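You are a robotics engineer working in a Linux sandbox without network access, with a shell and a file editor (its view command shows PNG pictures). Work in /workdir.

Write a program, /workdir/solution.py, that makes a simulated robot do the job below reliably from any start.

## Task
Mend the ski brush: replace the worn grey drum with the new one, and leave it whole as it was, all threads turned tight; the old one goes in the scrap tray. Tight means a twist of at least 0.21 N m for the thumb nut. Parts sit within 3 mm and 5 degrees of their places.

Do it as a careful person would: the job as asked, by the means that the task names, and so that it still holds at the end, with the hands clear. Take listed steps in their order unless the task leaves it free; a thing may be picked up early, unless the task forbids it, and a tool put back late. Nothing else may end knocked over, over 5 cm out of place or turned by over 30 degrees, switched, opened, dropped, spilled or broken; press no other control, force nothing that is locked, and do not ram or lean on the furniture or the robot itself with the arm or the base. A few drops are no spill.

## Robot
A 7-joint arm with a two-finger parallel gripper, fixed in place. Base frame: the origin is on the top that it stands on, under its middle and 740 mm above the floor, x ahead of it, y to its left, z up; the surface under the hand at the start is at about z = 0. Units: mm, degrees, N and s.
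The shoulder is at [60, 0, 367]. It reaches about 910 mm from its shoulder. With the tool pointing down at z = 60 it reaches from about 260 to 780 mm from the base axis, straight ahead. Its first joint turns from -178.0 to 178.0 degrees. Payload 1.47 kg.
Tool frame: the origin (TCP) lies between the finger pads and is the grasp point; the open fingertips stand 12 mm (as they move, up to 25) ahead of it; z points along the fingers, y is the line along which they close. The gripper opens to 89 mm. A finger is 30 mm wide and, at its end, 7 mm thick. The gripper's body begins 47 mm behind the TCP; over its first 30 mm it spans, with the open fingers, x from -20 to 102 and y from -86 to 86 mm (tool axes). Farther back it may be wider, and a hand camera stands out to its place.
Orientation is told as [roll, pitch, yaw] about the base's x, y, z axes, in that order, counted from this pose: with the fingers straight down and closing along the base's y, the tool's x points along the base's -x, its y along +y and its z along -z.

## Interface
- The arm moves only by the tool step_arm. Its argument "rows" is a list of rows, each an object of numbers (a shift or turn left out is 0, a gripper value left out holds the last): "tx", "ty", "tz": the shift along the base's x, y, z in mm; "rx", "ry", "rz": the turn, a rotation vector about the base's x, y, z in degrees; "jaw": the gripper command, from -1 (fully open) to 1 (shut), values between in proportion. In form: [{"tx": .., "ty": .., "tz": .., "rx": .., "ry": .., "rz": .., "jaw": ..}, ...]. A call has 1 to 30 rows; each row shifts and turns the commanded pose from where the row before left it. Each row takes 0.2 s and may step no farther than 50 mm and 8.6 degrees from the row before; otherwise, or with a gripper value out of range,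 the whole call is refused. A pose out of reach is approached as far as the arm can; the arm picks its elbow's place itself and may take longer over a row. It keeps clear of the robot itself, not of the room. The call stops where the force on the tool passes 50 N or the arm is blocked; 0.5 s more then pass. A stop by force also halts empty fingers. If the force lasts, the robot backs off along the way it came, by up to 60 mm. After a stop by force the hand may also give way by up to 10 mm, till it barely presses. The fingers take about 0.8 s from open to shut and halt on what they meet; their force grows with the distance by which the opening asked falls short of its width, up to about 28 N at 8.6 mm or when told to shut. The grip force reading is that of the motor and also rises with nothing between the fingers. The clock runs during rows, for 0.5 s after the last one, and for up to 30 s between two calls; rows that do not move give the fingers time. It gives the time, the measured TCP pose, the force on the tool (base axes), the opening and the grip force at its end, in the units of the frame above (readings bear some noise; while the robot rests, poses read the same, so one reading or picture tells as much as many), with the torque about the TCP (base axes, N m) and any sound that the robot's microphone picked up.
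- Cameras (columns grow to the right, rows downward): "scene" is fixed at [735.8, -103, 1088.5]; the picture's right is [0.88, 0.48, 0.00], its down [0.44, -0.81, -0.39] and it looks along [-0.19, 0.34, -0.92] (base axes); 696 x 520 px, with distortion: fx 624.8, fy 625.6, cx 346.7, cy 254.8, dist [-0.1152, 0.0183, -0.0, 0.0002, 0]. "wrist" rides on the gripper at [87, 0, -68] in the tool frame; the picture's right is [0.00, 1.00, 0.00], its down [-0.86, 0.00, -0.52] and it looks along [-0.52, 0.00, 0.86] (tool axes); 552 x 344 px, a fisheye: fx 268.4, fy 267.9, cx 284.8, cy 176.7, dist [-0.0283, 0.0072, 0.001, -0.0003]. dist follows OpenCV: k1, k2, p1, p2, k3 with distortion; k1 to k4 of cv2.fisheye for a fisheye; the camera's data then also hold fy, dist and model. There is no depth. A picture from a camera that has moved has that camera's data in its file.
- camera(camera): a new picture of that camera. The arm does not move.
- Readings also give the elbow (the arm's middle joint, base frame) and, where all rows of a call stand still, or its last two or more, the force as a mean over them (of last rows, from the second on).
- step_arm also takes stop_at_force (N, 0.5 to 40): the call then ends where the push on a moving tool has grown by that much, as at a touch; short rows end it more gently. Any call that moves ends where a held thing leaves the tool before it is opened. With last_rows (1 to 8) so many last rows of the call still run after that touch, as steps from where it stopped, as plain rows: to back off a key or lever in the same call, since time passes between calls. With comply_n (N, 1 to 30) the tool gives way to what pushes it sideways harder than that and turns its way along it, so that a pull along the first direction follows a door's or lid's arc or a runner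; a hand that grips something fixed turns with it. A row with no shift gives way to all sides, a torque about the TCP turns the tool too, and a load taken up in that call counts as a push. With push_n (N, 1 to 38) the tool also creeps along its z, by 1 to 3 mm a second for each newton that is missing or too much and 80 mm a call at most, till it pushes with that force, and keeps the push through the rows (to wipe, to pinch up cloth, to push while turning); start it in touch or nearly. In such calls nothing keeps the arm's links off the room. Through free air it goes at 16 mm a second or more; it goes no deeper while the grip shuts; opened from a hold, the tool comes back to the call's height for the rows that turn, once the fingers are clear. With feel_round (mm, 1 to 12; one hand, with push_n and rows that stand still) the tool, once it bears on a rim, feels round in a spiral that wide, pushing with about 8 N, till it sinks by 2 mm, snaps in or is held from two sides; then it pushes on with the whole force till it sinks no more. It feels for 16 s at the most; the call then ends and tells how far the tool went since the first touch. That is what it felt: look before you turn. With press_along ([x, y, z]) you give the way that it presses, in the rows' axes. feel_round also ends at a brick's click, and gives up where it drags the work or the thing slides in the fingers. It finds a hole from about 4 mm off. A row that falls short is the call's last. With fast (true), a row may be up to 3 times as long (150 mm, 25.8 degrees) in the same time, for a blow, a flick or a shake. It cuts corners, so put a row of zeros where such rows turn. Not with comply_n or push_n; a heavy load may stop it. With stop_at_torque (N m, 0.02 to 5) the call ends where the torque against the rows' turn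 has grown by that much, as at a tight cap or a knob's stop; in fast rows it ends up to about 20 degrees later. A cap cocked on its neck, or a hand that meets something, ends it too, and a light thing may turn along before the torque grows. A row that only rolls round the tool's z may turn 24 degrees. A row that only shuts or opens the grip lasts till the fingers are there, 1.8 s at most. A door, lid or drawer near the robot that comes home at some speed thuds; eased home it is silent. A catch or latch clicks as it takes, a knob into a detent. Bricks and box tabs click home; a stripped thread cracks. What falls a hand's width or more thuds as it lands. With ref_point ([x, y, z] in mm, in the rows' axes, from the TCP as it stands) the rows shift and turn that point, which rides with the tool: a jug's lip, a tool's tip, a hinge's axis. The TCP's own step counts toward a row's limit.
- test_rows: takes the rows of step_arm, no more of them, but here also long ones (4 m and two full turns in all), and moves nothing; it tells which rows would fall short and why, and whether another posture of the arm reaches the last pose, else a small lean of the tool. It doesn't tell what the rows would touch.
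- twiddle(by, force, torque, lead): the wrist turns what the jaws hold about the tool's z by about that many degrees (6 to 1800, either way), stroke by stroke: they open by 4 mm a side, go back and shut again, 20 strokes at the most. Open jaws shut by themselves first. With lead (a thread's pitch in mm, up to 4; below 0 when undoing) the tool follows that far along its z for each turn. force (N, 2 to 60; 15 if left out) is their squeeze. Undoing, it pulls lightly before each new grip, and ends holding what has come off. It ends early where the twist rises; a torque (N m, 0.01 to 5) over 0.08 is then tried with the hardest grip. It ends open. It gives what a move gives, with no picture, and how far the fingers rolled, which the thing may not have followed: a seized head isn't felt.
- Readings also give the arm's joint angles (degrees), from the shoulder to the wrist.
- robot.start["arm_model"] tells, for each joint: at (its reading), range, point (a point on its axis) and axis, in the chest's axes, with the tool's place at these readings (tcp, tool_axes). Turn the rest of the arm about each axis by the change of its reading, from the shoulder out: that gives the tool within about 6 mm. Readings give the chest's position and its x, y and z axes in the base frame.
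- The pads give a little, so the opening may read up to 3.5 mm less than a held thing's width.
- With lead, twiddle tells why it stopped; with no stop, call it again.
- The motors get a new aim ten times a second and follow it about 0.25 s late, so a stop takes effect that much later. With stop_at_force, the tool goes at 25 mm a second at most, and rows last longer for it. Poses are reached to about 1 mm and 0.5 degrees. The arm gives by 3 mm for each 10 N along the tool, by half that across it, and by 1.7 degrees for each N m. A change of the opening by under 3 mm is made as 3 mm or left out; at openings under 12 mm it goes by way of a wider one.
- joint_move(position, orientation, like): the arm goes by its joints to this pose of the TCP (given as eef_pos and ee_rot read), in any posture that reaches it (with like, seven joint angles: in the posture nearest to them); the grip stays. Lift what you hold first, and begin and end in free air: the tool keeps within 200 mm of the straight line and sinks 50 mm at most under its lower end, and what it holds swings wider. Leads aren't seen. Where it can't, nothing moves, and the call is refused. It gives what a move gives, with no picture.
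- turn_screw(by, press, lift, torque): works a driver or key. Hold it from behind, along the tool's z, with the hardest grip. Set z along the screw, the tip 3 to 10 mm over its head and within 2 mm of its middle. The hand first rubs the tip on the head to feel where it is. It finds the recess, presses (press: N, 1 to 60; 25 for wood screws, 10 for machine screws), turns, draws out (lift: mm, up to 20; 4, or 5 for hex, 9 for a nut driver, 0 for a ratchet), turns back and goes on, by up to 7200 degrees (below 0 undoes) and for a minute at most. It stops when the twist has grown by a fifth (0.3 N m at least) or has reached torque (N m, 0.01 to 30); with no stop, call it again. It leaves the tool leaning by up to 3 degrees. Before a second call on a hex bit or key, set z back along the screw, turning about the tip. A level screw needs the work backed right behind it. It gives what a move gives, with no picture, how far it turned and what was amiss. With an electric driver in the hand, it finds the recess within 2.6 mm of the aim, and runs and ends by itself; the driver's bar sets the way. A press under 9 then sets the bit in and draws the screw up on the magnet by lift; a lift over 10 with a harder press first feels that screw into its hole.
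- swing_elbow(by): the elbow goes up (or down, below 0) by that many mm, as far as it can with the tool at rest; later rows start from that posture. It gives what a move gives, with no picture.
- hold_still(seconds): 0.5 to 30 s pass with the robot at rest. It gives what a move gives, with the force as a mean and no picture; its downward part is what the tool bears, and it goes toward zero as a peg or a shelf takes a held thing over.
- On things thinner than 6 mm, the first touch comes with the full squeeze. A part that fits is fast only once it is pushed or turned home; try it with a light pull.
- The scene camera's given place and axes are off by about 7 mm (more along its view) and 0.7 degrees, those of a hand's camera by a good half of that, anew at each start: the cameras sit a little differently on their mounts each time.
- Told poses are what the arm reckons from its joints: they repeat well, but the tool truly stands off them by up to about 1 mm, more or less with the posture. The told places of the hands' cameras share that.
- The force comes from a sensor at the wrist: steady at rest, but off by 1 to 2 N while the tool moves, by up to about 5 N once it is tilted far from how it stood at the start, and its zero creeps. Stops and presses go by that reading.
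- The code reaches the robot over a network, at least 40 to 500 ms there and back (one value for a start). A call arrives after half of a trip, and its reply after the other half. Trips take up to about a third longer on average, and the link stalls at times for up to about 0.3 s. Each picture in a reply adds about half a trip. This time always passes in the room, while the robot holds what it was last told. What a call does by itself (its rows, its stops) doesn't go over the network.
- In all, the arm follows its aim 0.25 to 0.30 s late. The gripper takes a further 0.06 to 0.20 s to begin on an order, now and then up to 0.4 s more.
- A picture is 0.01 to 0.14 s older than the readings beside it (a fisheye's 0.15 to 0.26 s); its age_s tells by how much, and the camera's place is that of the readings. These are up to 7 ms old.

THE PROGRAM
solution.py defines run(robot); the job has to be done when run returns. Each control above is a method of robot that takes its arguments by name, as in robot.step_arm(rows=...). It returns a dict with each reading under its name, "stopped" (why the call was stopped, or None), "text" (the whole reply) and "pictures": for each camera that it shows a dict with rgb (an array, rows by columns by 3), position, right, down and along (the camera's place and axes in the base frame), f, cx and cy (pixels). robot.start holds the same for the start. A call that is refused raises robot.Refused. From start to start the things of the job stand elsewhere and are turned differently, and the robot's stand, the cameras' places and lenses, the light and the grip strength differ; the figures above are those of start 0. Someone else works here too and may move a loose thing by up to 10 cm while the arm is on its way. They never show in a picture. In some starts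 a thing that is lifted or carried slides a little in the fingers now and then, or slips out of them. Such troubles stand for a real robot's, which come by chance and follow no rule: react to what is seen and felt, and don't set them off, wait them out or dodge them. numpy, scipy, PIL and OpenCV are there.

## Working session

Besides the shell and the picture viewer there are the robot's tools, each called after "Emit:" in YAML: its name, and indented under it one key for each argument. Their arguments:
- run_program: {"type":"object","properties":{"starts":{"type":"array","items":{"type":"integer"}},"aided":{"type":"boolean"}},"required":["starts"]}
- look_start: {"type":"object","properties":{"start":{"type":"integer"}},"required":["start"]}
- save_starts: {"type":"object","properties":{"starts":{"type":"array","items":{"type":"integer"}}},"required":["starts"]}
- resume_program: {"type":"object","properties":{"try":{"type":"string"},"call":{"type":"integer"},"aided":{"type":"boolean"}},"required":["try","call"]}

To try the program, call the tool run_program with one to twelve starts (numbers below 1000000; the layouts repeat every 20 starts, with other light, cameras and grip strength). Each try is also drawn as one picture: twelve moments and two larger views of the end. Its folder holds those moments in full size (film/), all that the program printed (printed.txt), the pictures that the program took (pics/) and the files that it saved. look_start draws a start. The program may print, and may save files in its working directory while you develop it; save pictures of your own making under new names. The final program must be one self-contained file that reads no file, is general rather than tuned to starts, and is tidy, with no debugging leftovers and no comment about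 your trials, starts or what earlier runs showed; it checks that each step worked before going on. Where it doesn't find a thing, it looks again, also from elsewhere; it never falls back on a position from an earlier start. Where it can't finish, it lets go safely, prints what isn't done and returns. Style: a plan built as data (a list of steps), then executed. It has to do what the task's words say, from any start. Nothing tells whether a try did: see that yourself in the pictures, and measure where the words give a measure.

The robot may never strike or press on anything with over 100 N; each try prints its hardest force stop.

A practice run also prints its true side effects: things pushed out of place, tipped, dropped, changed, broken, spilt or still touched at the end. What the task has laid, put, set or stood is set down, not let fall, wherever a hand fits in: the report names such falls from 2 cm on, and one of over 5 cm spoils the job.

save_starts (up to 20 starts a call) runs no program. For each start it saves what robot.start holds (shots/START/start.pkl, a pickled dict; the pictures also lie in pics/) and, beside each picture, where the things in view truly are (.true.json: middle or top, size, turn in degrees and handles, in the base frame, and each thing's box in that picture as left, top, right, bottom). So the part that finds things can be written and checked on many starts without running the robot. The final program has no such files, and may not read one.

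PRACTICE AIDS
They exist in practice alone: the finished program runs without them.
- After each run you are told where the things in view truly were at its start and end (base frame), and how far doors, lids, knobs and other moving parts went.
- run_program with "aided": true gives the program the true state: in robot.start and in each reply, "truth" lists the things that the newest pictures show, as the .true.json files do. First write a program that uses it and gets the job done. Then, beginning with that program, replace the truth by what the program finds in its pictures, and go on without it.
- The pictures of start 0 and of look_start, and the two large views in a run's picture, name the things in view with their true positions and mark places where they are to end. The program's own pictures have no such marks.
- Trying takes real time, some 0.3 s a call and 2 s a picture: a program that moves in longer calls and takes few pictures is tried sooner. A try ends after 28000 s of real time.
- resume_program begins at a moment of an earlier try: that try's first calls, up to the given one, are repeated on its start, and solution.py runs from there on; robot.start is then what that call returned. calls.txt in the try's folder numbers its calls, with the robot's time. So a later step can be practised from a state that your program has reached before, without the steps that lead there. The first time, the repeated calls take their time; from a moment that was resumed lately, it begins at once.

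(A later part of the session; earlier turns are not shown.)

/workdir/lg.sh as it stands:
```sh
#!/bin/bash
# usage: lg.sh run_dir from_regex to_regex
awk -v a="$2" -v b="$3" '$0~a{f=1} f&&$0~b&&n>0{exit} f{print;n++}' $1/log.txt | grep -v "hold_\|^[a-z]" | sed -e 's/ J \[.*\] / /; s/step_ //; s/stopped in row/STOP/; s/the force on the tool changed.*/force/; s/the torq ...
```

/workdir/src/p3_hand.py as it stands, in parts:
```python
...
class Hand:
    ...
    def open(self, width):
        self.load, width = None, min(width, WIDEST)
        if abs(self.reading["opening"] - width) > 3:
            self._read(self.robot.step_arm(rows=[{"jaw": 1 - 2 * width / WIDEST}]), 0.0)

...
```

View /workdir/v/a.png

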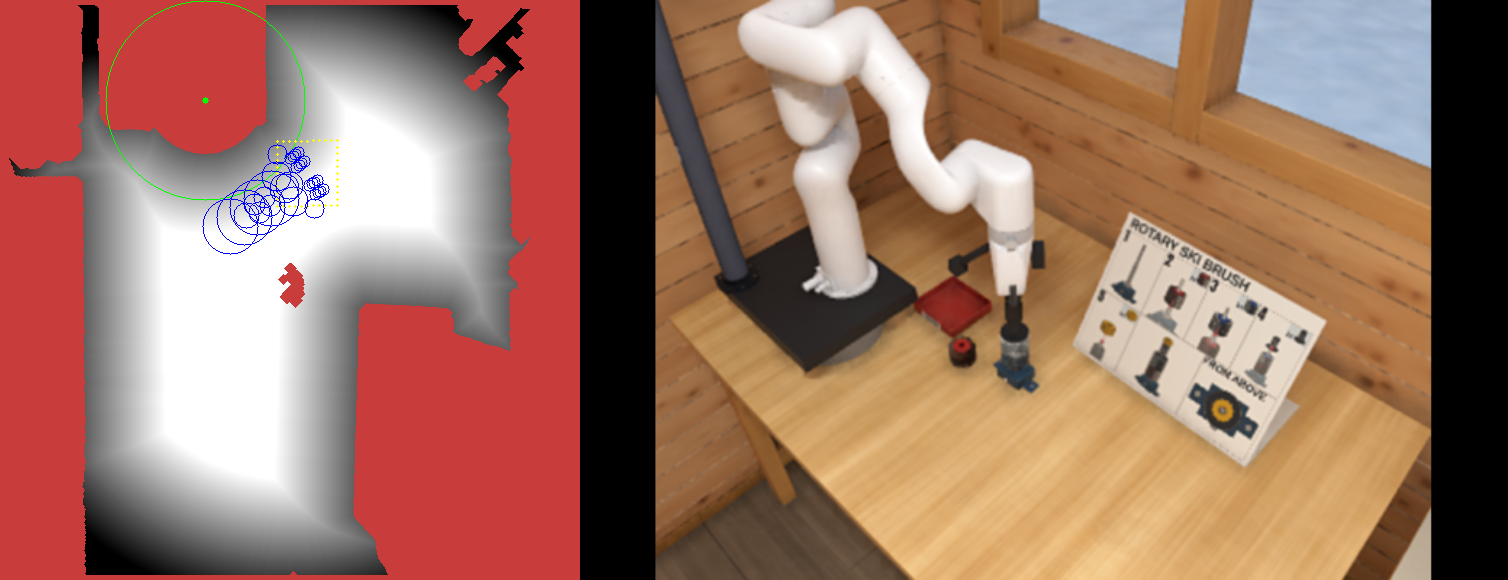

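Emit:
run_program:
  starts: [53,54,59,47,61,62,64,66,69,70,71,72]
  aided: true

```text
start 53: the program ran to its end; ended at 611 s after 367 calls; force stops 0; side effects: none; picture: runs/023_start53/film.png
truly, at the start (base frame, mm): new drum middle [576.0, 220.0, 21.0], turned -98.0 degrees; white nylon drum middle [430.0, 270.0, 103.0], turned 0.0 degrees; brush grip middle [430.0, 270.0, 150.0], turned 0.0 degrees; thumb nut middle [430.0, 270.0, 185.0], turned 0.0 degrees; worn grey drum middle [430.0, 270.0, 61.0], turned 0.0 degrees; roto scrap top [200.0, 310.0, 4.0], turned 0.0 degrees; leaflet middle [572.0, 503.0, 133.0], turned -17.0 degrees
truly, at the end (base frame, mm): new drum middle [430.0, 270.0, 61.0], turned -120.0 degrees; white nylon drum middle [430.0, 270.0, 103.0], turned 0.0 degrees; brush grip middle [430.0, 270.0, 150.0], turned 0.0 degrees; thumb nut middle [430.0, 270.0, 185.0], turned -74.0 degrees; worn grey drum middle [199.0, 315.0, 25.0], turned -160.0 degrees; roto scrap top [200.0, 310.0, 4.0], turned 0.0 degrees; scrap tray middle [200.0, 310.0, 13.0], turned 0.0 degrees
The brush is mended and the worn drum is in the scrap tray.
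t 611.0 calls 367 pics 31 cpu 13

start 54: the program ran to its end; ended at 618 s after 379 calls; force stops 0; side effects: none; picture: runs/023_start54/film.png
truly, at the start (base frame, mm): new drum middle [586.0, 73.0, 21.0], turned 89.0 degrees; white nylon drum middle [480.0, 220.0, 103.0], turned 0.0 degrees; brush grip middle [480.0, 220.0, 150.0], turned 0.0 degrees; thumb nut middle [480.0, 220.0, 185.0], turned 0.0 degrees; worn grey drum middle [480.0, 220.0, 61.0], turned 0.0 degrees; roto scrap top [250.0, 260.0, 4.0], turned 0.0 degrees
truly, at the end (base frame, mm): new drum middle [480.0, 220.0, 61.0], turned 120.0 degrees; white nylon drum middle [480.0, 220.0, 103.0], turned 0.0 degrees; brush grip middle [481.0, 220.0, 150.0], turned 2.0 degrees; thumb nut middle [480.0, 220.0, 185.0], turned 5.0 degrees; worn grey drum middle [248.0, 261.0, 25.0], turned 27.0 degrees; roto scrap top [250.0, 260.0, 4.0], turned 0.0 degrees; scrap tray middle [250.0, 260.0, 13.0], turned 0.0 degrees
The brush is mended and the worn drum is in the scrap tray.
t 618.1 calls 379 pics 34 cpu 15

start 59: the program ran to its end; ended at 679 s after 389 calls; force stops 0; side effects: none; picture: runs/023_start59/film.png
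truly, at the start (base frame, mm): new drum middle [88.0, 408.0, 21.0], turned -37.0 degrees; white nylon drum middle [184.0, 424.0, 103.0], turned 45.0 degrees; brush grip middle [184.0, 424.0, 150.0], turned 45.0 degrees; thumb nut middle [184.0, 424.0, 185.0], turned 45.0 degrees; worn grey drum middle [184.0, 424.0, 61.0], turned 45.0 degrees; roto scrap top [-7.0, 290.0, 4.0], turned 45.0 degrees; scrap tray middle [-7.0, 290.0, 13.0], turned 45.0 degrees; leaflet middle [95.0, 716.0, 133.0], turned 42.0 degrees
truly, at the end (base frame, mm): new drum middle [184.0, 425.0, 61.0], turned 105.0 degrees; white nylon drum middle [184.0, 424.0, 103.0], turned -135.0 degrees; brush grip middle [184.0, 425.0, 150.0], turned 46.0 degrees; thumb nut middle [184.0, 424.0, 185.0], turned 38.0 degrees; worn grey drum middle [-10.0, 289.0, 25.0], turned -135.0 degrees; roto scrap top [-7.0, 290.0, 4.0], turned 45.0 degrees; scrap tray middle [-7.0, 290.0, 13.0], turned 45.0 degrees
The brush is mended and the worn drum is in the scrap tray.
t 679.4 calls 389 pics 32 cpu 17

start 47: the program ran to its end; ended at 680 s after 386 calls; force stops 0; side effects: none; picture: runs/023_start47/film.png
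truly, at the start (base frame, mm): new drum middle [533.0, 136.0, 21.0], turned -95.0 degrees; white nylon drum middle [430.0, 120.0, 103.0], turned 0.0 degrees; brush grip middle [430.0, 120.0, 150.0], turned 0.0 degrees; thumb nut middle [430.0, 120.0, 185.0], turned 0.0 degrees; worn grey drum middle [430.0, 120.0, 61.0], turned 0.0 degrees; roto scrap top [200.0, 160.0, 4.0], turned 0.0 degrees
truly, at the end (base frame, mm): new drum middle [430.0, 120.0, 61.0], turned 61.0 degrees; white nylon drum middle [430.0, 120.0, 103.0], turned 0.0 degrees; brush grip middle [430.0, 120.0, 150.0], turned -2.0 degrees; thumb nut middle [430.0, 120.0, 185.0], turned 0.0 degrees; worn grey drum middle [199.0, 163.0, 25.0], turned -18.0 degrees; roto scrap top [200.0, 160.0, 4.0], turned 0.0 degrees
The brush is mended and the worn drum is in the scrap tray.
t 679.9 calls 386 pics 36 cpu 15

start 61: the program ran to its end; ended at 714 s after 388 calls; force stops 0; side effects: none; picture: runs/023_start61/film.png
truly, at the start (base frame, mm): new drum middle [649.0, 279.0, 21.0], turned -140.0 degrees; white nylon drum middle [480.0, 270.0, 103.0], turned 0.0 degrees; brush grip middle [480.0, 270.0, 150.0], turned 0.0 degrees; thumb nut middle [480.0, 270.0, 185.0], turned 0.0 degrees; worn grey drum middle [480.0, 270.0, 61.0], turned 0.0 degrees; roto scrap top [250.0, 310.0, 4.0], turned 0.0 degrees
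truly, at the end (base frame, mm): new drum middle [480.0, 270.0, 61.0], turned -120.0 degrees; white nylon drum middle [480.0, 270.0, 103.0], turned 180.0 degrees; brush grip middle [480.0, 270.0, 150.0], turned 1.0 degrees; thumb nut middle [480.0, 270.0, 185.0], turned -51.0 degrees; worn grey drum middle [248.0, 312.0, 25.0], turned 16.0 degrees; roto scrap top [250.0, 310.0, 4.0], turned 0.0 degrees; leaflet middle [600.0, 522.0, 133.0], turned -13.0 degrees
The brush is mended and the worn drum is in the scrap tray.
t 713.7 calls 388 pics 36 cpu 15

start 62: the program ran to its end; ended at 672 s after 372 calls; force stops 0; side effects: none; picture: runs/023_start62/film.png
truly, at the start (base frame, mm): new drum middle [606.0, 101.0, 21.0], turned -95.0 degrees; white nylon drum middle [480.0, 270.0, 103.0], turned 0.0 degrees; brush grip middle [480.0, 270.0, 150.0], turned 0.0 degrees; thumb nut middle [480.0, 270.0, 185.0], turned 0.0 degrees; worn grey drum middle [480.0, 270.0, 61.0], turned 0.0 degrees; roto scrap top [250.0, 310.0, 4.0], turned 0.0 degrees
truly, at the end (base frame, mm): new drum middle [480.0, 270.0, 61.0], turned 120.0 degrees; white nylon drum middle [480.0, 270.0, 103.0], turned 0.0 degrees; brush grip middle [481.0, 270.0, 150.0], turned 0.0 degrees; thumb nut middle [480.0, 270.0, 185.0], turned 143.0 degrees; worn grey drum middle [251.0, 311.0, 25.0], turned 15.0 degrees; roto scrap top [250.0, 310.0, 4.0], turned 0.0 degrees; scrap tray middle [250.0, 310.0, 13.0], turned 0.0 degrees
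The brush is mended and the worn drum is in the scrap tray.
t 672.0 calls 372 pics 33 cpu 16

start 64: the program ran to its end; ended at 918 s after 440 calls; force stops 0; side effects: none; picture: runs/023_start64/film.png
truly, at the start (base frame, mm): new drum middle [283.0, 172.0, 21.0], turned -175.0 degrees; white nylon drum middle [380.0, 270.0, 103.0], turned 0.0 degrees; brush grip middle [380.0, 270.0, 150.0], turned 0.0 degrees; thumb nut middle [380.0, 270.0, 185.0], turned 0.0 degrees; worn grey drum middle [380.0, 270.0, 61.0], turned 0.0 degrees; roto scrap top [150.0, 310.0, 4.0], turned 0.0 degrees
truly, at the end (base frame, mm): new drum middle [380.0, 270.0, 61.0], turned -123.0 degrees; white nylon drum middle [380.0, 270.0, 103.0], turned 180.0 degrees; brush grip middle [381.0, 270.0, 150.0], turned -6.0 degrees; thumb nut middle [380.0, 270.0, 185.0], turned 16.0 degrees; worn grey drum middle [148.0, 312.0, 25.0], turned 148.0 degrees; roto scrap top [150.0, 310.0, 4.0], turned 0.0 degrees; scrap tray middle [150.0, 310.0, 13.0], turned 0.0 degrees
take off the grip: the grip slipped out of the fingers
take off the white drum: the white drum slipped out of the fingers
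screw the thumb nut on tight: the thumb nut slipped out of the fingers
The brush is mended and the worn drum is in the scrap tray.
t 917.4 calls 440 pics 33 cpu 16

start 66: the program ran to its end; ended at 611 s after 377 calls; force stops 0; side effects: none; picture: runs/023_start66/film.png
truly, at the start (base frame, mm): new drum middle [499.0, 123.0, 21.0], turned -99.0 degrees; white nylon drum middle [380.0, 270.0, 103.0], turned 0.0 degrees; brush grip middle [380.0, 270.0, 150.0], turned 0.0 degrees; thumb nut middle [380.0, 270.0, 185.0], turned 0.0 degrees; worn grey drum middle [380.0, 270.0, 61.0], turned 0.0 degrees; roto scrap top [150.0, 310.0, 4.0], turned 0.0 degrees
truly, at the end (base frame, mm): new drum middle [380.0, 270.0, 61.0], turned -120.0 degrees; white nylon drum middle [380.0, 270.0, 103.0], turned -60.0 degrees; brush grip middle [380.0, 270.0, 150.0], turned -130.0 degrees; thumb nut middle [380.0, 270.0, 185.0], turned 88.0 degrees; worn grey drum middle [148.0, 311.0, 25.0], turned 44.0 degrees; roto scrap top [150.0, 310.0, 4.0], turned 0.0 degrees; leaflet middle [546.0, 460.0, 133.0], turned -15.0 degrees
The brush is mended and the worn drum is in the scrap tray.
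t 610.9 calls 377 pics 35 cpu 14

start 69: the program ran to its end; ended at 771 s after 381 calls; force stops 0; side effects: none; picture: runs/023_start69/film.png
truly, at the start (base frame, mm): new drum middle [567.0, 86.0, 21.0], turned -170.0 degrees; white nylon drum middle [480.0, 170.0, 103.0], turned 0.0 degrees; brush grip middle [480.0, 170.0, 150.0], turned 0.0 degrees; thumb nut middle [480.0, 170.0, 185.0], turned 0.0 degrees; worn grey drum middle [480.0, 170.0, 61.0], turned 0.0 degrees; roto scrap top [250.0, 210.0, 4.0], turned 0.0 degrees
truly, at the end (base frame, mm): new drum middle [480.0, 170.0, 61.0], turned -120.0 degrees; white nylon drum middle [480.0, 170.0, 103.0], turned 120.0 degrees; brush grip middle [481.0, 170.0, 150.0], turned 0.0 degrees; thumb nut middle [480.0, 170.0, 185.0], turned 147.0 degrees; worn grey drum middle [248.0, 214.0, 25.0], turned 27.0 degrees; roto scrap top [250.0, 210.0, 4.0], turned 0.0 degrees; scrap tray middle [250.0, 210.0, 13.0], turned 0.0 degrees
The brush is mended and the worn drum is in the scrap tray.
t 771.2 calls 381 pics 33 cpu 14

start 70: the program ran to its end; ended at 632 s after 382 calls; force stops 0; side effects: none; picture: runs/023_start70/film.png
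truly, at the start (base frame, mm): new drum middle [398.0, 326.0, 21.0], turned -126.0 degrees; white nylon drum middle [430.0, 220.0, 103.0], turned 0.0 degrees; brush grip middle [430.0, 220.0, 150.0], turned 0.0 degrees; thumb nut middle [430.0, 220.0, 185.0], turned 0.0 degrees; worn grey drum middle [430.0, 220.0, 61.0], turned 0.0 degrees; roto scrap top [200.0, 260.0, 4.0], turned 0.0 degrees
truly, at the end (base frame, mm): new drum middle [430.0, 220.0, 61.0], turned -120.0 degrees; white nylon drum middle [430.0, 220.0, 103.0], turned 180.0 degrees; brush grip middle [431.0, 220.0, 150.0], turned -1.0 degrees; thumb nut middle [430.0, 220.0, 185.0], turned -3.0 degrees; worn grey drum middle [198.0, 263.0, 25.0], turned -29.0 degrees; roto scrap top [200.0, 260.0, 4.0], turned 0.0 degrees; scrap tray middle [200.0, 260.0, 13.0], turned 0.0 degrees
The brush is mended and the worn drum is in the scrap tray.
t 632.4 calls 382 pics 32 cpu 15

start 71: the program ran to its end; ended at 602 s after 378 calls; force stops 0; side effects: none; picture: runs/023_start71/film.png
truly, at the start (base frame, mm): new drum middle [517.0, 118.0, 21.0], turned -113.0 degrees; white nylon drum middle [380.0, 270.0, 103.0], turned 0.0 degrees; brush grip middle [380.0, 270.0, 150.0], turned 0.0 degrees; thumb nut middle [380.0, 270.0, 185.0], turned 0.0 degrees; worn grey drum middle [380.0, 270.0, 61.0], turned 0.0 degrees; roto scrap top [150.0, 310.0, 4.0], turned 0.0 degrees
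truly, at the end (base frame, mm): new drum middle [380.0, 270.0, 61.0], turned -120.0 degrees; white nylon drum middle [380.0, 270.0, 103.0], turned 0.0 degrees; brush grip middle [381.0, 270.0, 150.0], turned 0.0 degrees; thumb nut middle [380.0, 270.0, 185.0], turned 24.0 degrees; worn grey drum middle [148.0, 310.0, 25.0], turned 34.0 degrees; roto scrap top [150.0, 310.0, 4.0], turned 0.0 degrees; scrap tray middle [150.0, 310.0, 13.0], turned 0.0 degrees
The brush is mended and the worn drum is in the scrap tray.
t 601.5 calls 378 pics 34 cpu 15

start 72: the program ran to its end; ended at 872 s after 425 calls; force stops 0; side effects: none; picture: runs/023_start72/film.png
truly, at the start (base frame, mm): new drum middle [395.0, -11.0, 21.0], turned 168.0 degrees; white nylon drum middle [480.0, 170.0, 103.0], turned 0.0 degrees; brush grip middle [480.0, 170.0, 150.0], turned 0.0 degrees; thumb nut middle [480.0, 170.0, 185.0], turned 0.0 degrees; worn grey drum middle [480.0, 170.0, 61.0], turned 0.0 degrees; roto scrap top [250.0, 210.0, 4.0], turned 0.0 degrees; scrap tray middle [250.0, 210.0, 13.0], turned 0.0 degrees
truly, at the end (base frame, mm): new drum middle [480.0, 170.0, 61.0], turned 0.0 degrees; white nylon drum middle [480.0, 170.0, 103.0], turned 0.0 degrees; brush grip middle [480.0, 170.0, 150.0], turned -159.0 degrees; thumb nut middle [480.0, 170.0, 185.0], turned -87.0 degrees; worn grey drum middle [248.0, 210.0, 25.0], turned 25.0 degrees; roto scrap top [250.0, 210.0, 4.0], turned 0.0 degrees; scrap tray middle [250.0, 210.0, 13.0], turned 0.0 degrees
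put on the white drum: the white drum is no longer where it was seen
put on the white drum: the white drum slipped out of the fingers
The brush is mended and the worn drum is in the scrap tray.
t 871.7 calls 425 pics 40 cpu 16
```

```bash
cd /workdir && cat > audit.py <<'E'
import re,glob,sys,numpy as np
for f in sorted(glob.glob(f'/workdir/runs/{sys.argv[1]}_start*/log.txt')):
    T=open(f).read(); Js=[];Fs=[]
    for l in T.split('\n'):
        m=re.search(r't [\d.]+ \[(.*?)\] \[(.*?)\] F \[(.*?)\].* J \[(.*?)\]',l)
        if m: Js.append(eval(m[4])); Fs.append(eval(m[3]))
    J=np.array(Js);F=np.array(Fs)
    print(f.split('/')[-2],'unwind',T.count('> unwind'),'refused',T.count('REFUSED'),'short',T.count('would fall short'),'J1',J[:,0].min(),J[:,0].max(),'J3',abs(J[:,2]).max(),'J4',J[:,3].min(),J[:,3].max(),'J5',abs(J[:,4]).max(),'J6',J[:,5].min(),'J7',abs(J[:,6]).max(),'Fxy',np.hypot(F[:,0],F[:,1]).max().round(1),'Fz',F[:,2].min(),F[:,2].max(),'sounds',T.count('SOUND'))
E
python audit.py 023; grep -h "REFUSED" runs/023_*/log.txt | cut -c1-200; grep -o "new\[[^]]*\]y[-0-9.]*" runs/023_start64/log.txt | uniq -c; ./lg.sh runs/023_start64 "STEP 5" "STEP 7" 190 | grep -v "test\|camera" | head -90
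```

```text
023_start47 unwind 1 refused 0 short 0 J1 -32 44 J3 66 J4 68 169 J5 122 J6 -2 J7 156 Fxy 5.7 Fz -11.1 3.1 sounds 0
023_start53 unwind 1 refused 0 short 0 J1 -60 107 J3 107 J4 92 162 J5 98 J6 3 J7 155 Fxy 6.0 Fz -10.4 3.4 sounds 0
023_start54 unwind 1 refused 0 short 0 J1 -1 114 J3 98 J4 83 162 J5 79 J6 4 J7 152 Fxy 6.2 Fz -8.9 3.2 sounds 0
023_start59 unwind 2 refused 0 short 0 J1 8 114 J3 65 J4 88 167 J5 94 J6 4 J7 153 Fxy 7.4 Fz -9.3 8.4 sounds 0
023_start61 unwind 0 refused 0 short 0 J1 -1 87 J3 52 J4 70 155 J5 83 J6 6 J7 153 Fxy 6.4 Fz -9.4 6.3 sounds 0
023_start62 unwind 1 refused 0 short 0 J1 0 106 J3 84 J4 87 154 J5 68 J6 5 J7 148 Fxy 4.9 Fz -7.8 3.0 sounds 0
023_start64 unwind 1 refused 0 short 0 J1 -71 76 J3 122 J4 100 168 J5 82 J6 18 J7 153 Fxy 10.7 Fz -9.3 7.1 sounds 0
023_start66 unwind 1 refused 0 short 0 J1 -67 71 J3 130 J4 104 167 J5 93 J6 -3 J7 153 Fxy 8.1 Fz -11.8 3.7 sounds 0
023_start69 unwind 1 refused 0 short 0 J1 -53 58 J3 76 J4 81 168 J5 90 J6 7 J7 153 Fxy 6.8 Fz -9.5 1.8 sounds 0
023_start70 unwind 2 refused 0 short 0 J1 -88 53 J3 137 J4 104 166 J5 110 J6 -1 J7 151 Fxy 5.2 Fz -8.9 3.2 sounds 0
023_start71 unwind 1 refused 0 short 0 J1 8 96 J3 61 J4 98 166 J5 89 J6 -2 J7 153 Fxy 8.0 Fz -9.7 3.5 sounds 0
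023_start72 unwind 1 refused 0 short 0 J1 -22 106 J3 109 J4 72 167 J5 89 J6 14 J7 152 Fxy 8.9 Fz -8.7 2.7 sounds 0
     17 new[283.0, 172.0, 21.0]y-175.0
      3 new[380.0, 270.0, 61.0]y-124.0
     13 new[380.0, 270.0, 61.0]y-123.0
STEP 5 after call 210
> put_on  new drum
> find  new drum
> unwind 
# 211 {n: 14} t 432.2 [380.0, 270.8, 400.1] [0.0, -0.1, 93.7] F [-0.2, 0.2, -0.8] Mz 0.0 op 88.4 
# 212 joint {position: [379.9999228595168, 270.54703535871573, 400.0], orientation: [0.0, 0.0, -139.78682725171666], like: [40.21317274828333, 0, 0, 115, 0, 70, 0.0]} t 436.2 [380.1, 271.1, 
> examine  new drum [284.1 172.3  21. ]
# 215 {n: 18} t 442.1 [277.9, 217.2, 189.8] [0.2, 0.0, 97.4] F [0.0, 0.4, -0.2] Mz -0.01 op 88.4 
# 216 {force: 10.0, n: 3} t 443.8 [278.1, 216.9, 178.1] [0.2, 0.0, 97.5] F [0.0, 0.2, -0.4] Mz 0.0 op 88.4 
< spot Rest([283.6 172.   21. ] l0 h0 c-25.0)
# 221 {n: 27} t 454.2 [300.3, 133.7, 129.6] [-0.2, -0.1, -82.2] F [-0.1, 0.1, 0.0] Mz 0.0 op 88.4 
< spot Rest([283.1 173.3  21. ] l0 h0 c29.1)
< examine Rest([283.4 172.6  21. ] l0 h0 c32.0)
< find Rest([283.4 172.6  21. ] l0 h0 c32.0)
> grasp  new drum Rest([283.4 172.6  21. ] l0 h0 c32.0) Pose([283.4 172.6  33. ] d240 t42)
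# 225 {n: 1} t 459.2 [300.5, 134.0, 129.8] [-0.1, -0.1, -82.4] F [0.1, 0.0, 0.0] Mz 0.0 op 85.6 
# 227 {n: 9} t 462.6 [283.0, 173.0, 82.5] [0.2, -42.0, -82.6] F [0.0, 0.2, 0.2] Mz -0.02 op 85.6 
# 230 {force: 6.0, n: 10} t 467.9 [283.4, 172.3, 32.7] [0.2, -41.9, -82.6] F [-0.1, -0.3, -0.2] Mz 0.0 op 85.6 
# 231 {n: 2} t 469.7 [283.2, 172.2, 32.8] [0.2, -41.9, -82.5] F [0.2, -0.3, -0.1] Mz -0.01 op 54.8 
> carry_to_shaft  new drum 40.0 None
> lift  new drum
# 232 {force: 12.0, n: 3} t 471.4 [283.4, 172.3, 48.3] [0.2, -41.9, -82.5] F [0.1, -0.1, -0.9] Mz -0.02 op 54.8 
< at_shaft Pose([380.  270.5  73. ] d270 t42)
# 235 {n: 14} t 476.4 [380.3, 270.5, 266.7] [-0.1, -42.0, -49.5] F [-0.5, -0.3, -0.7] Mz 0.05 op 54.8 
# 236 {force: 10.0, n: 3} t 478.1 [380.2, 270.5, 255.4] [0.0, -41.9, -49.6] F [0.0, -0.1, -0.8] Mz 0.01 op 54.8 
> lower  new drum 40.0
# 237 {force: 10.0, n: 30} t 483.8 [379.4, 270.8, 149.6] [-0.1, -42.0, -49.5] F [-0.2, -0.6, 1.4] Mz -0.01 op 54.8 STOP 24: force
# 238 {force: 24.0, n: 30} t 485.7 [379.4, 270.8, 149.6] [-0.1, -42.0, -49.5] F [-0.1, -0.7, 1.0] Mz -0.01 op 54.8 STOP 5: force
# 239 {n: 1} t 487.0 [379.9, 270.4, 159.2] [-0.1, -41.9, -49.6] F [0.3, -0.2, -0.8] Mz -0.02 op 54.8 
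# 240 {n: 2} t 488.5 [379.8, 271.4, 159.6] [-0.2, -42.0, -39.8] F [0.4, 0.1, -0.5] Mz -0.02 op 54.8 
# 241 {force: 10.0, n: 19} t 490.4 [379.3, 271.0, 148.7] [-0.2, -42.0, -39.8] F [-0.2, -0.3, 0.3] Mz 0.01 op 54.8 STOP 5: force
# 242 {force: 24.0, n: 30} t 492.3 [379.3, 271.0, 148.6] [-0.2, -42.0, -39.7] F [-0.1, -0.7, 0.7] Mz 0.05 op 54.8 STOP 4: force
# 243 {n: 1} t 493.6 [379.9, 270.0, 159.8] [-0.2, -42.0, -39.8] F [0.0, 0.0, -1.1] Mz -0.02 op 54.8 
# 244 {n: 3} t 495.3 [379.9, 271.3, 159.9] [0.1, -42.0, -59.7] F [0.0, 0.0, -0.6] Mz 0.01 op 54.8 
# 245 {force: 10.0, n: 19} t 497.2 [379.3, 271.0, 149.9] [0.1, -42.0, -59.6] F [0.0, -0.4, 1.0] Mz -0.03 op 54.8 STOP 4: force
# 246 {force: 24.0, n: 30} t 499.2 [379.4, 271.1, 149.8] [-0.2, -42.0, -59.5] F [0.5, -0.3, 0.5] Mz -0.05 op 54.8 STOP 5: force
# 247 {n: 1} t 500.4 [379.8, 270.0, 159.8] [-0.2, -42.0, -59.5] F [0.1, -0.3, -0.9] Mz 0.0 op 54.8 
# 248 {n: 4} t 502.2 [380.0, 270.5, 159.9] [0.0, -42.1, -29.9] F [0.4, 0.0, -0.5] Mz -0.02 op 54.8 
# 249 {force: 10.0, n: 19} t 507.3 [379.3, 270.4, 72.8] [0.0, -42.1, -30.0] F [-1.1, -0.4, 0.0] Mz 0.02 op 54.8 STOP 19: force
< lower 39.8
> centre 
# 250 {torque: 0.12, n: 20} t 510.6 [379.0, 270.1, 72.7] [0.1, -42.0, -19.9] F [-0.8, 0.1, -0.6] Mz -0.04 op 54.8 STOP 12: torque
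# 251 {torque: 0.12, n: 25} t 514.9 [379.1, 270.3, 72.7] [0.1, -42.0, -34.9] F [0.8, -0.9, -2.1] Mz 0.17 op 54.8 STOP 17: torque
# 252 {n: 1} t 516.2 [379.4, 270.2, 72.6] [0.1, -42.0, -27.7] F [-0.7, -1.0, -0.6] Mz 0.04 op 54.4 
> release  new drum Rest([380.  270.5  61. ] l0.0 h0 cNone)
# 253 {n: 1} t 517.8 [379.4, 270.2, 72.6] [0.1, -42.0, -27.3] F [-0.5, -0.4, -0.4] Mz 0.06 op 78.4 
# 254 {n: 2} t 519.4 [379.0, 269.7, 122.1] [0.1, -41.9, -27.3] F [0.0, 0.0, -0.5] Mz 0.0 op 78.4 
STEP 6 after call 254
> put_on  white drum
> find  white drum
> examine  white drum [358.   61.7  21. ]
# 255 {n: 1} t 521.2 [379.0, 269.9, 121.9] [0.1, -42.0, -27.3] F [0.2, -0.1, -0.5] Mz 0.0 op 88.4 
# 258 {n: 20} t 527.3 [382.6, 25.1, 130.1] [0.1, 0.3, -55.7] F [0.3, 0.3, -0.2] Mz 0.0 op 88.4 
< spot Rest([357.6  62.4  21. ] l0 h0 c-6.5)
# 263 {n: 26} t 537.3 [332.3, 100.2, 130.0] [-0.1, 0.2, 124.2] F [-0.3, -0.1, -0.2] Mz 0.0 op 88.4 
< spot Rest([358.2  62.3  21. ] l0 h0 c-7.7)
< examine Rest([357.9  62.4  21. ] l0 h0 c-7.1)
< find Rest([357.9  62.4  21. ] l0 h0 c-7.1)
> grasp  white drum Rest([357.9  62.4  21. ] l0 h0 c-7.1) Pose([357.9  62.4  33. ] d140 t42)
# 267 {n: 1} t 542.4 [332.4, 100.2, 130.0] [-0.1, 0.2, 124.2] F [-0.4, -0.1, -0.1] Mz 0.0 op 85.6 
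# 269 {n: 10} t 546.0 [357.9, 62.9, 82.3] [-0.3, -42.1, 151.9] F [0.7, -0.6, -0.5] Mz -0.02 op 85.6 
# 272 {force: 6.0, n: 10} t 551.3 [358.4, 62.4, 33.4] [-0.3, -42.0, 151.9] F [0.1, -0.4, 0.0] Mz -0.03 op 85.6 
# 273 {n: 2} t 553.8 [358.1, 62.3, 32.9] [-0.2, -42.0, 151.8] F [0.1, -0.1, -0.1] Mz 0.0 op 54.0 
> carry_to_shaft  white drum 82.0 [245.9 305.9 365.9 425.9 485.9 545.9]
> lift  white drum
# 274 {force: 12.0, n: 3} t 555.5 [357.5, 62.1, 48.1] [-0.2, -42.0, 151.8] F [-0.1, -0.2, -0.6] Mz -0.01 op 54.0 
< at_shaft Pose([380.  270.5 115. ] d86 t42)
# 277 {n: 14} t 560.6 [380.7, 270.8, 267.2] [0.4, -42.1, 125.6] F [0.1, -0.1, -0.6] Mz 0.0 op 54.0 
# 278 {force: 10.0, n: 3} t 562.2 [380.4, 270.8, 255.4] [0.5, -42.1, 125.6] F [0.3, 0.2, -0.3] Mz 0.03 op 54.0 
> lower  white drum 82.0
# 279 {force: 10.0, n: 30} t 569.5 [380.1, 270.0, 114.9] [0.3, -42.0, 125.7] F [-0.9, -1.0, 0.1] Mz 0.0 op 54.0 STOP 30: force
< lower 81.9
> centre 
# 280 {torque: 0.12, n: 20} t 573.2 [379.9, 269.9, 114.8] [0.2, -42.1, 137.5] F [0.1, 0.2, -0.7] Mz 0.01 op 54.0 STOP 14: torque
# 281 {torque: 0.12, n: 25} t 577.6 [379.9, 270.0, 114.8] [0.2, -42.1, 122.6] F [0.9, -0.9, 0.4] Mz 0.08 op 54.0 STOP 17: torque
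# 282 {n: 1} t 579.0 [379.8, 269.6, 114.8] [0.2, -42.1, 129.7] F [-0.2, 0.1, -0.5] Mz 0.0 op 54.0 
> release  white drum Rest([380.  270.5 103. ] l0.0 h0 cNone)
# 283 {n: 1} t 580.6 [379.8, 269.8, 114.7] [0.2, -42.1, 129.7] F [-0.3, 0.2, -0.5] Mz -0.01 op 78.0 
# 284 {n: 2} t 582.1 [379.2, 269.7, 164.3] [0.1, -42.0, 129.7] F [0.0, 0.1, -0.6] Mz 0.01 op 78.0 
```

```bash
cd /workdir && python - <<'E'
import re,glob,numpy as np
from collections import Counter
c=Counter(); span=[]
for f in sorted(glob.glob('/workdir/runs/0[12][0-9]_start*/log.txt')):
    T=open(f).read()
    if 'STEP 10' not in T or 'STEP 0' not in T: continue
    L=[l for l in T.split('\n') if 'camera' in l and 'white[' in l]
    if not L: continue
    g=lambda l,n: re.search(n+r'\[([^\]]*)\]y(-?[\d.]+)',l)
    base=float(g(L[0],'white')[2])
    for n in ('new','white'):
        m=[g(l,n) for l in L if g(l,n)][-1]
        e=(float(m[2])-base+30)%60-30; c[n,e]+=1
        if abs(e)>=3: print(f,n,e)
print(sorted(c.items()))
E
```

```text
/workdir/runs/012_start2/log.txt white -4.0
/workdir/runs/012_start7/log.txt new -3.0
/workdir/runs/013_start11/log.txt new 7.0
/workdir/runs/013_start11/log.txt white 6.0
/workdir/runs/013_start12/log.txt new 6.0
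/workdir/runs/013_start12/log.txt white 3.0
/workdir/runs/013_start13/log.txt new 6.0
/workdir/runs/013_start13/log.txt white 5.0
/workdir/runs/023_start64/log.txt new -3.0
[(('new', -3.0), 2), (('new', -2.0), 2), (('new', -1.0), 1), (('new', 0.0), 49), (('new', 1.0), 3), (('new', 2.0), 1), (('new', 6.0), 2), (('new', 7.0), 1), (('white', -4.0), 1), (('white', -2.0), 1), (('white', -1.0), 2), (('white', 0.0), 53), (('white', 2.0), 1), (('white', 3.0), 1), (('white', 5.0), 1), (('white', 6.0), 1)]
```

Emit:
run_program:
  starts: [73,74,75,76,77,78,79,80,81,82,83,84]
  aided: true

```text
start 73: the program ran to its end; ended at 773 s after 395 calls; force stops 0; side effects: none; picture: runs/024_start73/film.png
truly, at the start (base frame, mm): new drum middle [576.0, 220.0, 21.0], turned -98.0 degrees; white nylon drum middle [430.0, 270.0, 103.0], turned 0.0 degrees; brush grip middle [430.0, 270.0, 150.0], turned 0.0 degrees; thumb nut middle [430.0, 270.0, 185.0], turned 0.0 degrees; worn grey drum middle [430.0, 270.0, 61.0], turned 0.0 degrees; roto scrap top [200.0, 310.0, 4.0], turned 0.0 degrees
truly, at the end (base frame, mm): new drum middle [430.0, 270.0, 61.0], turned 120.0 degrees; white nylon drum middle [430.0, 270.0, 103.0], turned 180.0 degrees; brush grip middle [430.0, 270.0, 150.0], turned 9.0 degrees; thumb nut middle [430.0, 270.0, 185.0], turned 84.0 degrees; worn grey drum middle [198.0, 312.0, 25.0], turned -20.0 degrees; roto scrap top [200.0, 310.0, 4.0], turned 0.0 degrees; scrap tray middle [200.0, 310.0, 13.0], turned 0.0 degrees
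put on the new drum: the new drum is no longer where it was seen
The brush is mended and the worn drum is in the scrap tray.
t 772.5 calls 395 pics 35 cpu 18

start 74: the program ran to its end; ended at 657 s after 392 calls; force stops 0; side effects: none; picture: runs/024_start74/film.png
truly, at the start (base frame, mm): new drum middle [586.0, 73.0, 21.0], turned 89.0 degrees; white nylon drum middle [480.0, 220.0, 103.0], turned 0.0 degrees; brush grip middle [480.0, 220.0, 150.0], turned 0.0 degrees; thumb nut middle [480.0, 220.0, 185.0], turned 0.0 degrees; worn grey drum middle [480.0, 220.0, 61.0], turned 0.0 degrees; roto scrap top [250.0, 260.0, 4.0], turned 0.0 degrees
truly, at the end (base frame, mm): new drum middle [480.0, 220.0, 61.0], turned -179.0 degrees; white nylon drum middle [480.0, 220.0, 103.0], turned 60.0 degrees; brush grip middle [480.0, 220.0, 150.0], turned -28.0 degrees; thumb nut middle [480.0, 220.0, 185.0], turned 123.0 degrees; worn grey drum middle [247.0, 261.0, 25.0], turned 27.0 degrees; roto scrap top [250.0, 260.0, 4.0], turned 0.0 degrees; scrap tray middle [250.0, 260.0, 13.0], turned 0.0 degrees
The brush is mended and the worn drum is in the scrap tray.
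t 657.2 calls 392 pics 34 cpu 20

start 75: the program ran to its end; ended at 751 s after 388 calls; force stops 0; side effects: none; picture: runs/024_start75/film.png
truly, at the start (base frame, mm): new drum middle [528.0, 122.0, 21.0], turned -54.0 degrees; white nylon drum middle [430.0, 220.0, 103.0], turned 0.0 degrees; brush grip middle [430.0, 220.0, 150.0], turned 0.0 degrees; thumb nut middle [430.0, 220.0, 185.0], turned 0.0 degrees; worn grey drum middle [430.0, 220.0, 61.0], turned 0.0 degrees; roto scrap top [200.0, 260.0, 4.0], turned 0.0 degrees; leaflet middle [534.0, 414.0, 133.0], turned 12.0 degrees
truly, at the end (base frame, mm): new drum middle [430.0, 220.0, 61.0], turned -60.0 degrees; white nylon drum middle [430.0, 220.0, 103.0], turned 0.0 degrees; brush grip middle [430.0, 221.0, 150.0], turned -160.0 degrees; thumb nut middle [430.0, 220.0, 185.0], turned -176.0 degrees; worn grey drum middle [197.0, 265.0, 25.0], turned 61.0 degrees; roto scrap top [200.0, 260.0, 4.0], turned 0.0 degrees; leaflet middle [534.0, 414.0, 133.0], turned 12.0 degrees
The brush is mended and the worn drum is in the scrap tray.
t 750.2 calls 388 pics 37 cpu 18

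start 76: the program ran to its end; ended at 675 s after 488 calls; force stops 0; side effects: roto nut on the floor; picture: runs/024_start76/film.png
truly, at the start (base frame, mm): new drum middle [579.0, -205.0, 21.0], turned 40.0 degrees; white nylon drum middle [460.0, -148.0, 103.0], turned -45.0 degrees; brush grip middle [460.0, -148.0, 150.0], turned -45.0 degrees; thumb nut middle [460.0, -148.0, 185.0], turned -45.0 degrees; worn grey drum middle [460.0, -148.0, 61.0], turned -45.0 degrees; roto scrap top [325.0, 42.0, 4.0], turned -45.0 degrees; scrap tray middle [325.0, 42.0, 13.0], turned -45.0 degrees
truly, at the end (base frame, mm): new drum middle [579.0, -205.0, 21.0], turned 40.0 degrees; white nylon drum middle [460.0, -148.0, 103.0], turned -45.0 degrees; brush grip middle [460.0, -148.0, 150.0], turned -45.0 degrees; worn grey drum middle [460.0, -148.0, 61.0], turned -45.0 degrees; roto scrap top [325.0, 42.0, 4.0], turned -45.0 degrees
unscrew the thumb nut: the thumb nut slipped out of the fingers
unscrew the thumb nut: the thumb nut is not to be found
unscrew the thumb nut: the thumb nut is not to be found
unscrew the thumb nut: the thumb nut is not to be found
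unscrew the thumb nut: the thumb nut is not to be found
unscrew the thumb nut: the thumb nut is not to be found
unscrew the thumb nut: the thumb nut is not to be found
Not done: unscrew the thumb nut; take off the grip; take off the white drum; put the worn drum in the scrap tray; put on the new drum; put on the white drum; put on the grip; screw the thumb nut on tight; see that the worn drum is still in the tray; take the hand away
t 675.3 calls 488 pics 100 cpu 21

start 77: the program ran to its end; ended at 762 s after 379 calls; force stops 0; side effects: none; picture: runs/024_start77/film.png
truly, at the start (base frame, mm): new drum middle [129.0, -271.0, 21.0], turned 0.0 degrees; white nylon drum middle [170.0, -380.0, 103.0], turned -90.0 degrees; brush grip middle [170.0, -380.0, 150.0], turned -90.0 degrees; thumb nut middle [170.0, -380.0, 185.0], turned -90.0 degrees; worn grey drum middle [170.0, -380.0, 61.0], turned -90.0 degrees; roto scrap top [210.0, -150.0, 4.0], turned -90.0 degrees; scrap tray middle [210.0, -150.0, 13.0], turned -90.0 degrees; purple grip wax tin middle [540.0, 40.0, 28.0], turned -36.0 degrees
truly, at the end (base frame, mm): new drum middle [170.0, -380.0, 61.0], turned -30.0 degrees; white nylon drum middle [170.0, -380.0, 103.0], turned 90.0 degrees; brush grip middle [170.0, -380.0, 150.0], turned -121.0 degrees; thumb nut middle [170.0, -380.0, 185.0], turned 27.0 degrees; worn grey drum middle [205.0, -147.0, 25.0], turned 139.0 degrees; roto scrap top [210.0, -150.0, 4.0], turned -90.0 degrees; scrap tray middle [210.0, -150.0, 13.0], turned -90.0 degrees
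The brush is mended and the worn drum is in the scrap tray.
t 762.1 calls 379 pics 33 cpu 16

start 78: the program ran to its end; ended at 333 s after 232 calls; force stops 0; side effects: none; picture: runs/024_start78/film.png
truly, at the start (base frame, mm): new drum middle [462.0, 22.0, 21.0], turned 158.0 degrees; white nylon drum middle [480.0, 170.0, 103.0], turned 0.0 degrees; brush grip middle [480.0, 170.0, 150.0], turned 0.0 degrees; thumb nut middle [480.0, 170.0, 185.0], turned 0.0 degrees; worn grey drum middle [480.0, 170.0, 61.0], turned 0.0 degrees; roto scrap top [250.0, 210.0, 4.0], turned 0.0 degrees
truly, at the end (base frame, mm): new drum middle [462.0, 22.0, 21.0], turned 158.0 degrees; white nylon drum middle [480.0, 170.0, 103.0], turned 0.0 degrees; brush grip middle [480.0, 170.0, 150.0], turned 0.0 degrees; thumb nut middle [490.0, 221.0, 16.0], turned 22.0 degrees; worn grey drum middle [480.0, 170.0, 61.0], turned 0.0 degrees; roto scrap top [250.0, 210.0, 4.0], turned 0.0 degrees; leaflet middle [651.0, 401.0, 133.0], turned 1.0 degrees
unscrew the thumb nut: the thumb nut slipped out of the fingers
unscrew the thumb nut: the thumb nut is out of reach
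unscrew the thumb nut: the thumb nut is out of reach
unscrew the thumb nut: the thumb nut is out of reach
unscrew the thumb nut: the thumb nut is out of reach
unscrew the thumb nut: the thumb nut is out of reach
unscrew the thumb nut: the thumb nut is out of reach
Not done: unscrew the thumb nut; take off the grip; take off the white drum; put the worn drum in the scrap tray; put on the new drum; put on the white drum; put on the grip; screw the thumb nut on tight; see that the worn drum is still in the tray; take the hand away
t 333.1 calls 232 pics 26 cpu 16

start 79: the program ran to its end; ended at 937 s after 467 calls; force stops 0; side effects: none; picture: runs/024_start79/film.png
truly, at the start (base frame, mm): new drum middle [88.0, 408.0, 21.0], turned -37.0 degrees; white nylon drum middle [184.0, 424.0, 103.0], turned 45.0 degrees; brush grip middle [184.0, 424.0, 150.0], turned 45.0 degrees; thumb nut middle [184.0, 424.0, 185.0], turned 45.0 degrees; worn grey drum middle [184.0, 424.0, 61.0], turned 45.0 degrees; roto scrap top [-7.0, 290.0, 4.0], turned 45.0 degrees
truly, at the end (base frame, mm): new drum middle [184.0, 424.0, 61.0], turned 105.0 degrees; white nylon drum middle [184.0, 424.0, 103.0], turned -135.0 degrees; brush grip middle [184.0, 425.0, 150.0], turned 49.0 degrees; thumb nut middle [184.0, 424.0, 185.0], turned -52.0 degrees; worn grey drum middle [-6.0, 292.0, 25.0], turned -130.0 degrees; roto scrap top [-7.0, 290.0, 4.0], turned 45.0 degrees; scrap tray middle [-7.0, 290.0, 13.0], turned 45.0 degrees
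take off the white drum: the white drum slipped out of the fingers
put the worn drum in the scrap tray: the tray does not keep its place
put on the grip: the grip is no longer where it was seen
The brush is mended and the worn drum is in the scrap tray.
t 936.4 calls 467 pics 41 cpu 23

start 80: the program ran to its end; ended at 657 s after 381 calls; force stops 0; side effects: none; picture: runs/024_start80/film.png
truly, at the start (base frame, mm): new drum middle [637.0, 231.0, 21.0], turned 143.0 degrees; white nylon drum middle [430.0, 270.0, 103.0], turned 0.0 degrees; brush grip middle [430.0, 270.0, 150.0], turned 0.0 degrees; thumb nut middle [430.0, 270.0, 185.0], turned 0.0 degrees; worn grey drum middle [430.0, 270.0, 61.0], turned 0.0 degrees; roto scrap top [200.0, 310.0, 4.0], turned 0.0 degrees; scrap tray middle [200.0, 310.0, 13.0], turned 0.0 degrees; purple grip wax tin middle [10.0, 640.0, 28.0], turned 54.0 degrees
truly, at the end (base frame, mm): new drum middle [430.0, 270.0, 61.0], turned 180.0 degrees; white nylon drum middle [430.0, 270.0, 103.0], turned -180.0 degrees; brush grip middle [430.0, 270.0, 150.0], turned 0.0 degrees; thumb nut middle [430.0, 270.0, 185.0], turned 114.0 degrees; worn grey drum middle [198.0, 312.0, 25.0], turned -20.0 degrees; roto scrap top [200.0, 310.0, 4.0], turned 0.0 degrees
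take off the white drum: the white drum slipped out of the fingers
The brush is mended and the worn drum is in the scrap tray.
t 656.8 calls 381 pics 31 cpu 16

start 81: the program ran to its end; ended at 629 s after 378 calls; force stops 0; side effects: none; picture: runs/024_start81/film.png
truly, at the start (base frame, mm): new drum middle [649.0, 279.0, 21.0], turned -140.0 degrees; white nylon drum middle [480.0, 270.0, 103.0], turned 0.0 degrees; brush grip middle [480.0, 270.0, 150.0], turned 0.0 degrees; thumb nut middle [480.0, 270.0, 185.0], turned 0.0 degrees; worn grey drum middle [480.0, 270.0, 61.0], turned 0.0 degrees; roto scrap top [250.0, 310.0, 4.0], turned 0.0 degrees; scrap tray middle [250.0, 310.0, 13.0], turned 0.0 degrees; purple grip wax tin middle [60.0, 640.0, 28.0], turned 54.0 degrees; blue grip wax tin middle [-10.0, 630.0, 28.0], turned 41.0 degrees
truly, at the end (base frame, mm): new drum middle [480.0, 270.0, 61.0], turned 180.0 degrees; white nylon drum middle [480.0, 270.0, 103.0], turned -180.0 degrees; brush grip middle [481.0, 270.0, 150.0], turned -29.0 degrees; thumb nut middle [480.0, 270.0, 185.0], turned 115.0 degrees; worn grey drum middle [249.0, 312.0, 25.0], turned 36.0 degrees; roto scrap top [250.0, 310.0, 4.0], turned 0.0 degrees; leaflet middle [600.0, 522.0, 133.0], turned -13.0 degrees
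The brush is mended and the worn drum is in the scrap tray.
t 628.5 calls 378 pics 35 cpu 16

start 82: the program ran to its end; ended at 670 s after 397 calls; force stops 0; side effects: none; picture: runs/024_start82/film.png
truly, at the start (base frame, mm): new drum middle [606.0, 101.0, 21.0], turned -95.0 degrees; white nylon drum middle [480.0, 270.0, 103.0], turned 0.0 degrees; brush grip middle [480.0, 270.0, 150.0], turned 0.0 degrees; thumb nut middle [480.0, 270.0, 185.0], turned 0.0 degrees; worn grey drum middle [480.0, 270.0, 61.0], turned 0.0 degrees; roto scrap top [250.0, 310.0, 4.0], turned 0.0 degrees
truly, at the end (base frame, mm): new drum middle [480.0, 270.0, 61.0], turned 119.0 degrees; white nylon drum middle [480.0, 270.0, 103.0], turned 0.0 degrees; brush grip middle [480.0, 270.0, 150.0], turned 15.0 degrees; thumb nut middle [480.0, 270.0, 185.0], turned -9.0 degrees; worn grey drum middle [247.0, 312.0, 25.0], turned 6.0 degrees; roto scrap top [250.0, 310.0, 4.0], turned 0.0 degrees; scrap tray middle [250.0, 310.0, 13.0], turned 0.0 degrees
put on the grip: the grip is no longer where it was seen
The brush is mended and the worn drum is in the scrap tray.
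t 670.0 calls 397 pics 38 cpu 22

start 83: the program ran to its end; ended at 630 s after 384 calls; force stops 0; side effects: none; picture: runs/024_start83/film.png
truly, at the start (base frame, mm): new drum middle [611.0, 233.0, 21.0], turned 139.0 degrees; white nylon drum middle [480.0, 120.0, 103.0], turned 0.0 degrees; brush grip middle [480.0, 120.0, 150.0], turned 0.0 degrees; thumb nut middle [480.0, 120.0, 185.0], turned 0.0 degrees; worn grey drum middle [480.0, 120.0, 61.0], turned 0.0 degrees; roto scrap top [250.0, 160.0, 4.0], turned 0.0 degrees
truly, at the end (base frame, mm): new drum middle [480.0, 120.0, 61.0], turned 120.0 degrees; white nylon drum middle [480.0, 120.0, 103.0], turned -60.0 degrees; brush grip middle [480.0, 120.0, 150.0], turned -11.0 degrees; thumb nut middle [480.0, 120.0, 185.0], turned 136.0 degrees; worn grey drum middle [247.0, 163.0, 25.0], turned 25.0 degrees; roto scrap top [250.0, 160.0, 4.0], turned 0.0 degrees; leaflet middle [573.0, 403.0, 133.0], turned 0.0 degrees
The brush is mended and the worn drum is in the scrap tray.
t 629.7 calls 384 pics 35 cpu 17

start 84: the program ran to its end; ended at 626 s after 364 calls; force stops 0; side effects: none; picture: runs/024_start84/film.png
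truly, at the start (base frame, mm): new drum middle [283.0, 172.0, 21.0], turned -175.0 degrees; white nylon drum middle [380.0, 270.0, 103.0], turned 0.0 degrees; brush grip middle [380.0, 270.0, 150.0], turned 0.0 degrees; thumb nut middle [380.0, 270.0, 185.0], turned 0.0 degrees; worn grey drum middle [380.0, 270.0, 61.0], turned 0.0 degrees; roto scrap top [150.0, 310.0, 4.0], turned 0.0 degrees
truly, at the end (base frame, mm): new drum middle [380.0, 270.0, 61.0], turned -120.0 degrees; white nylon drum middle [380.0, 270.0, 103.0], turned -180.0 degrees; brush grip middle [380.0, 270.0, 150.0], turned -29.0 degrees; thumb nut middle [380.0, 270.0, 185.0], turned 108.0 degrees; worn grey drum middle [149.0, 312.0, 25.0], turned -6.0 degrees; roto scrap top [150.0, 310.0, 4.0], turned 0.0 degrees; scrap tray middle [150.0, 310.0, 13.0], turned 0.0 degrees
The brush is mended and the worn drum is in the scrap tray.
t 626.3 calls 364 pics 31 cpu 16
```

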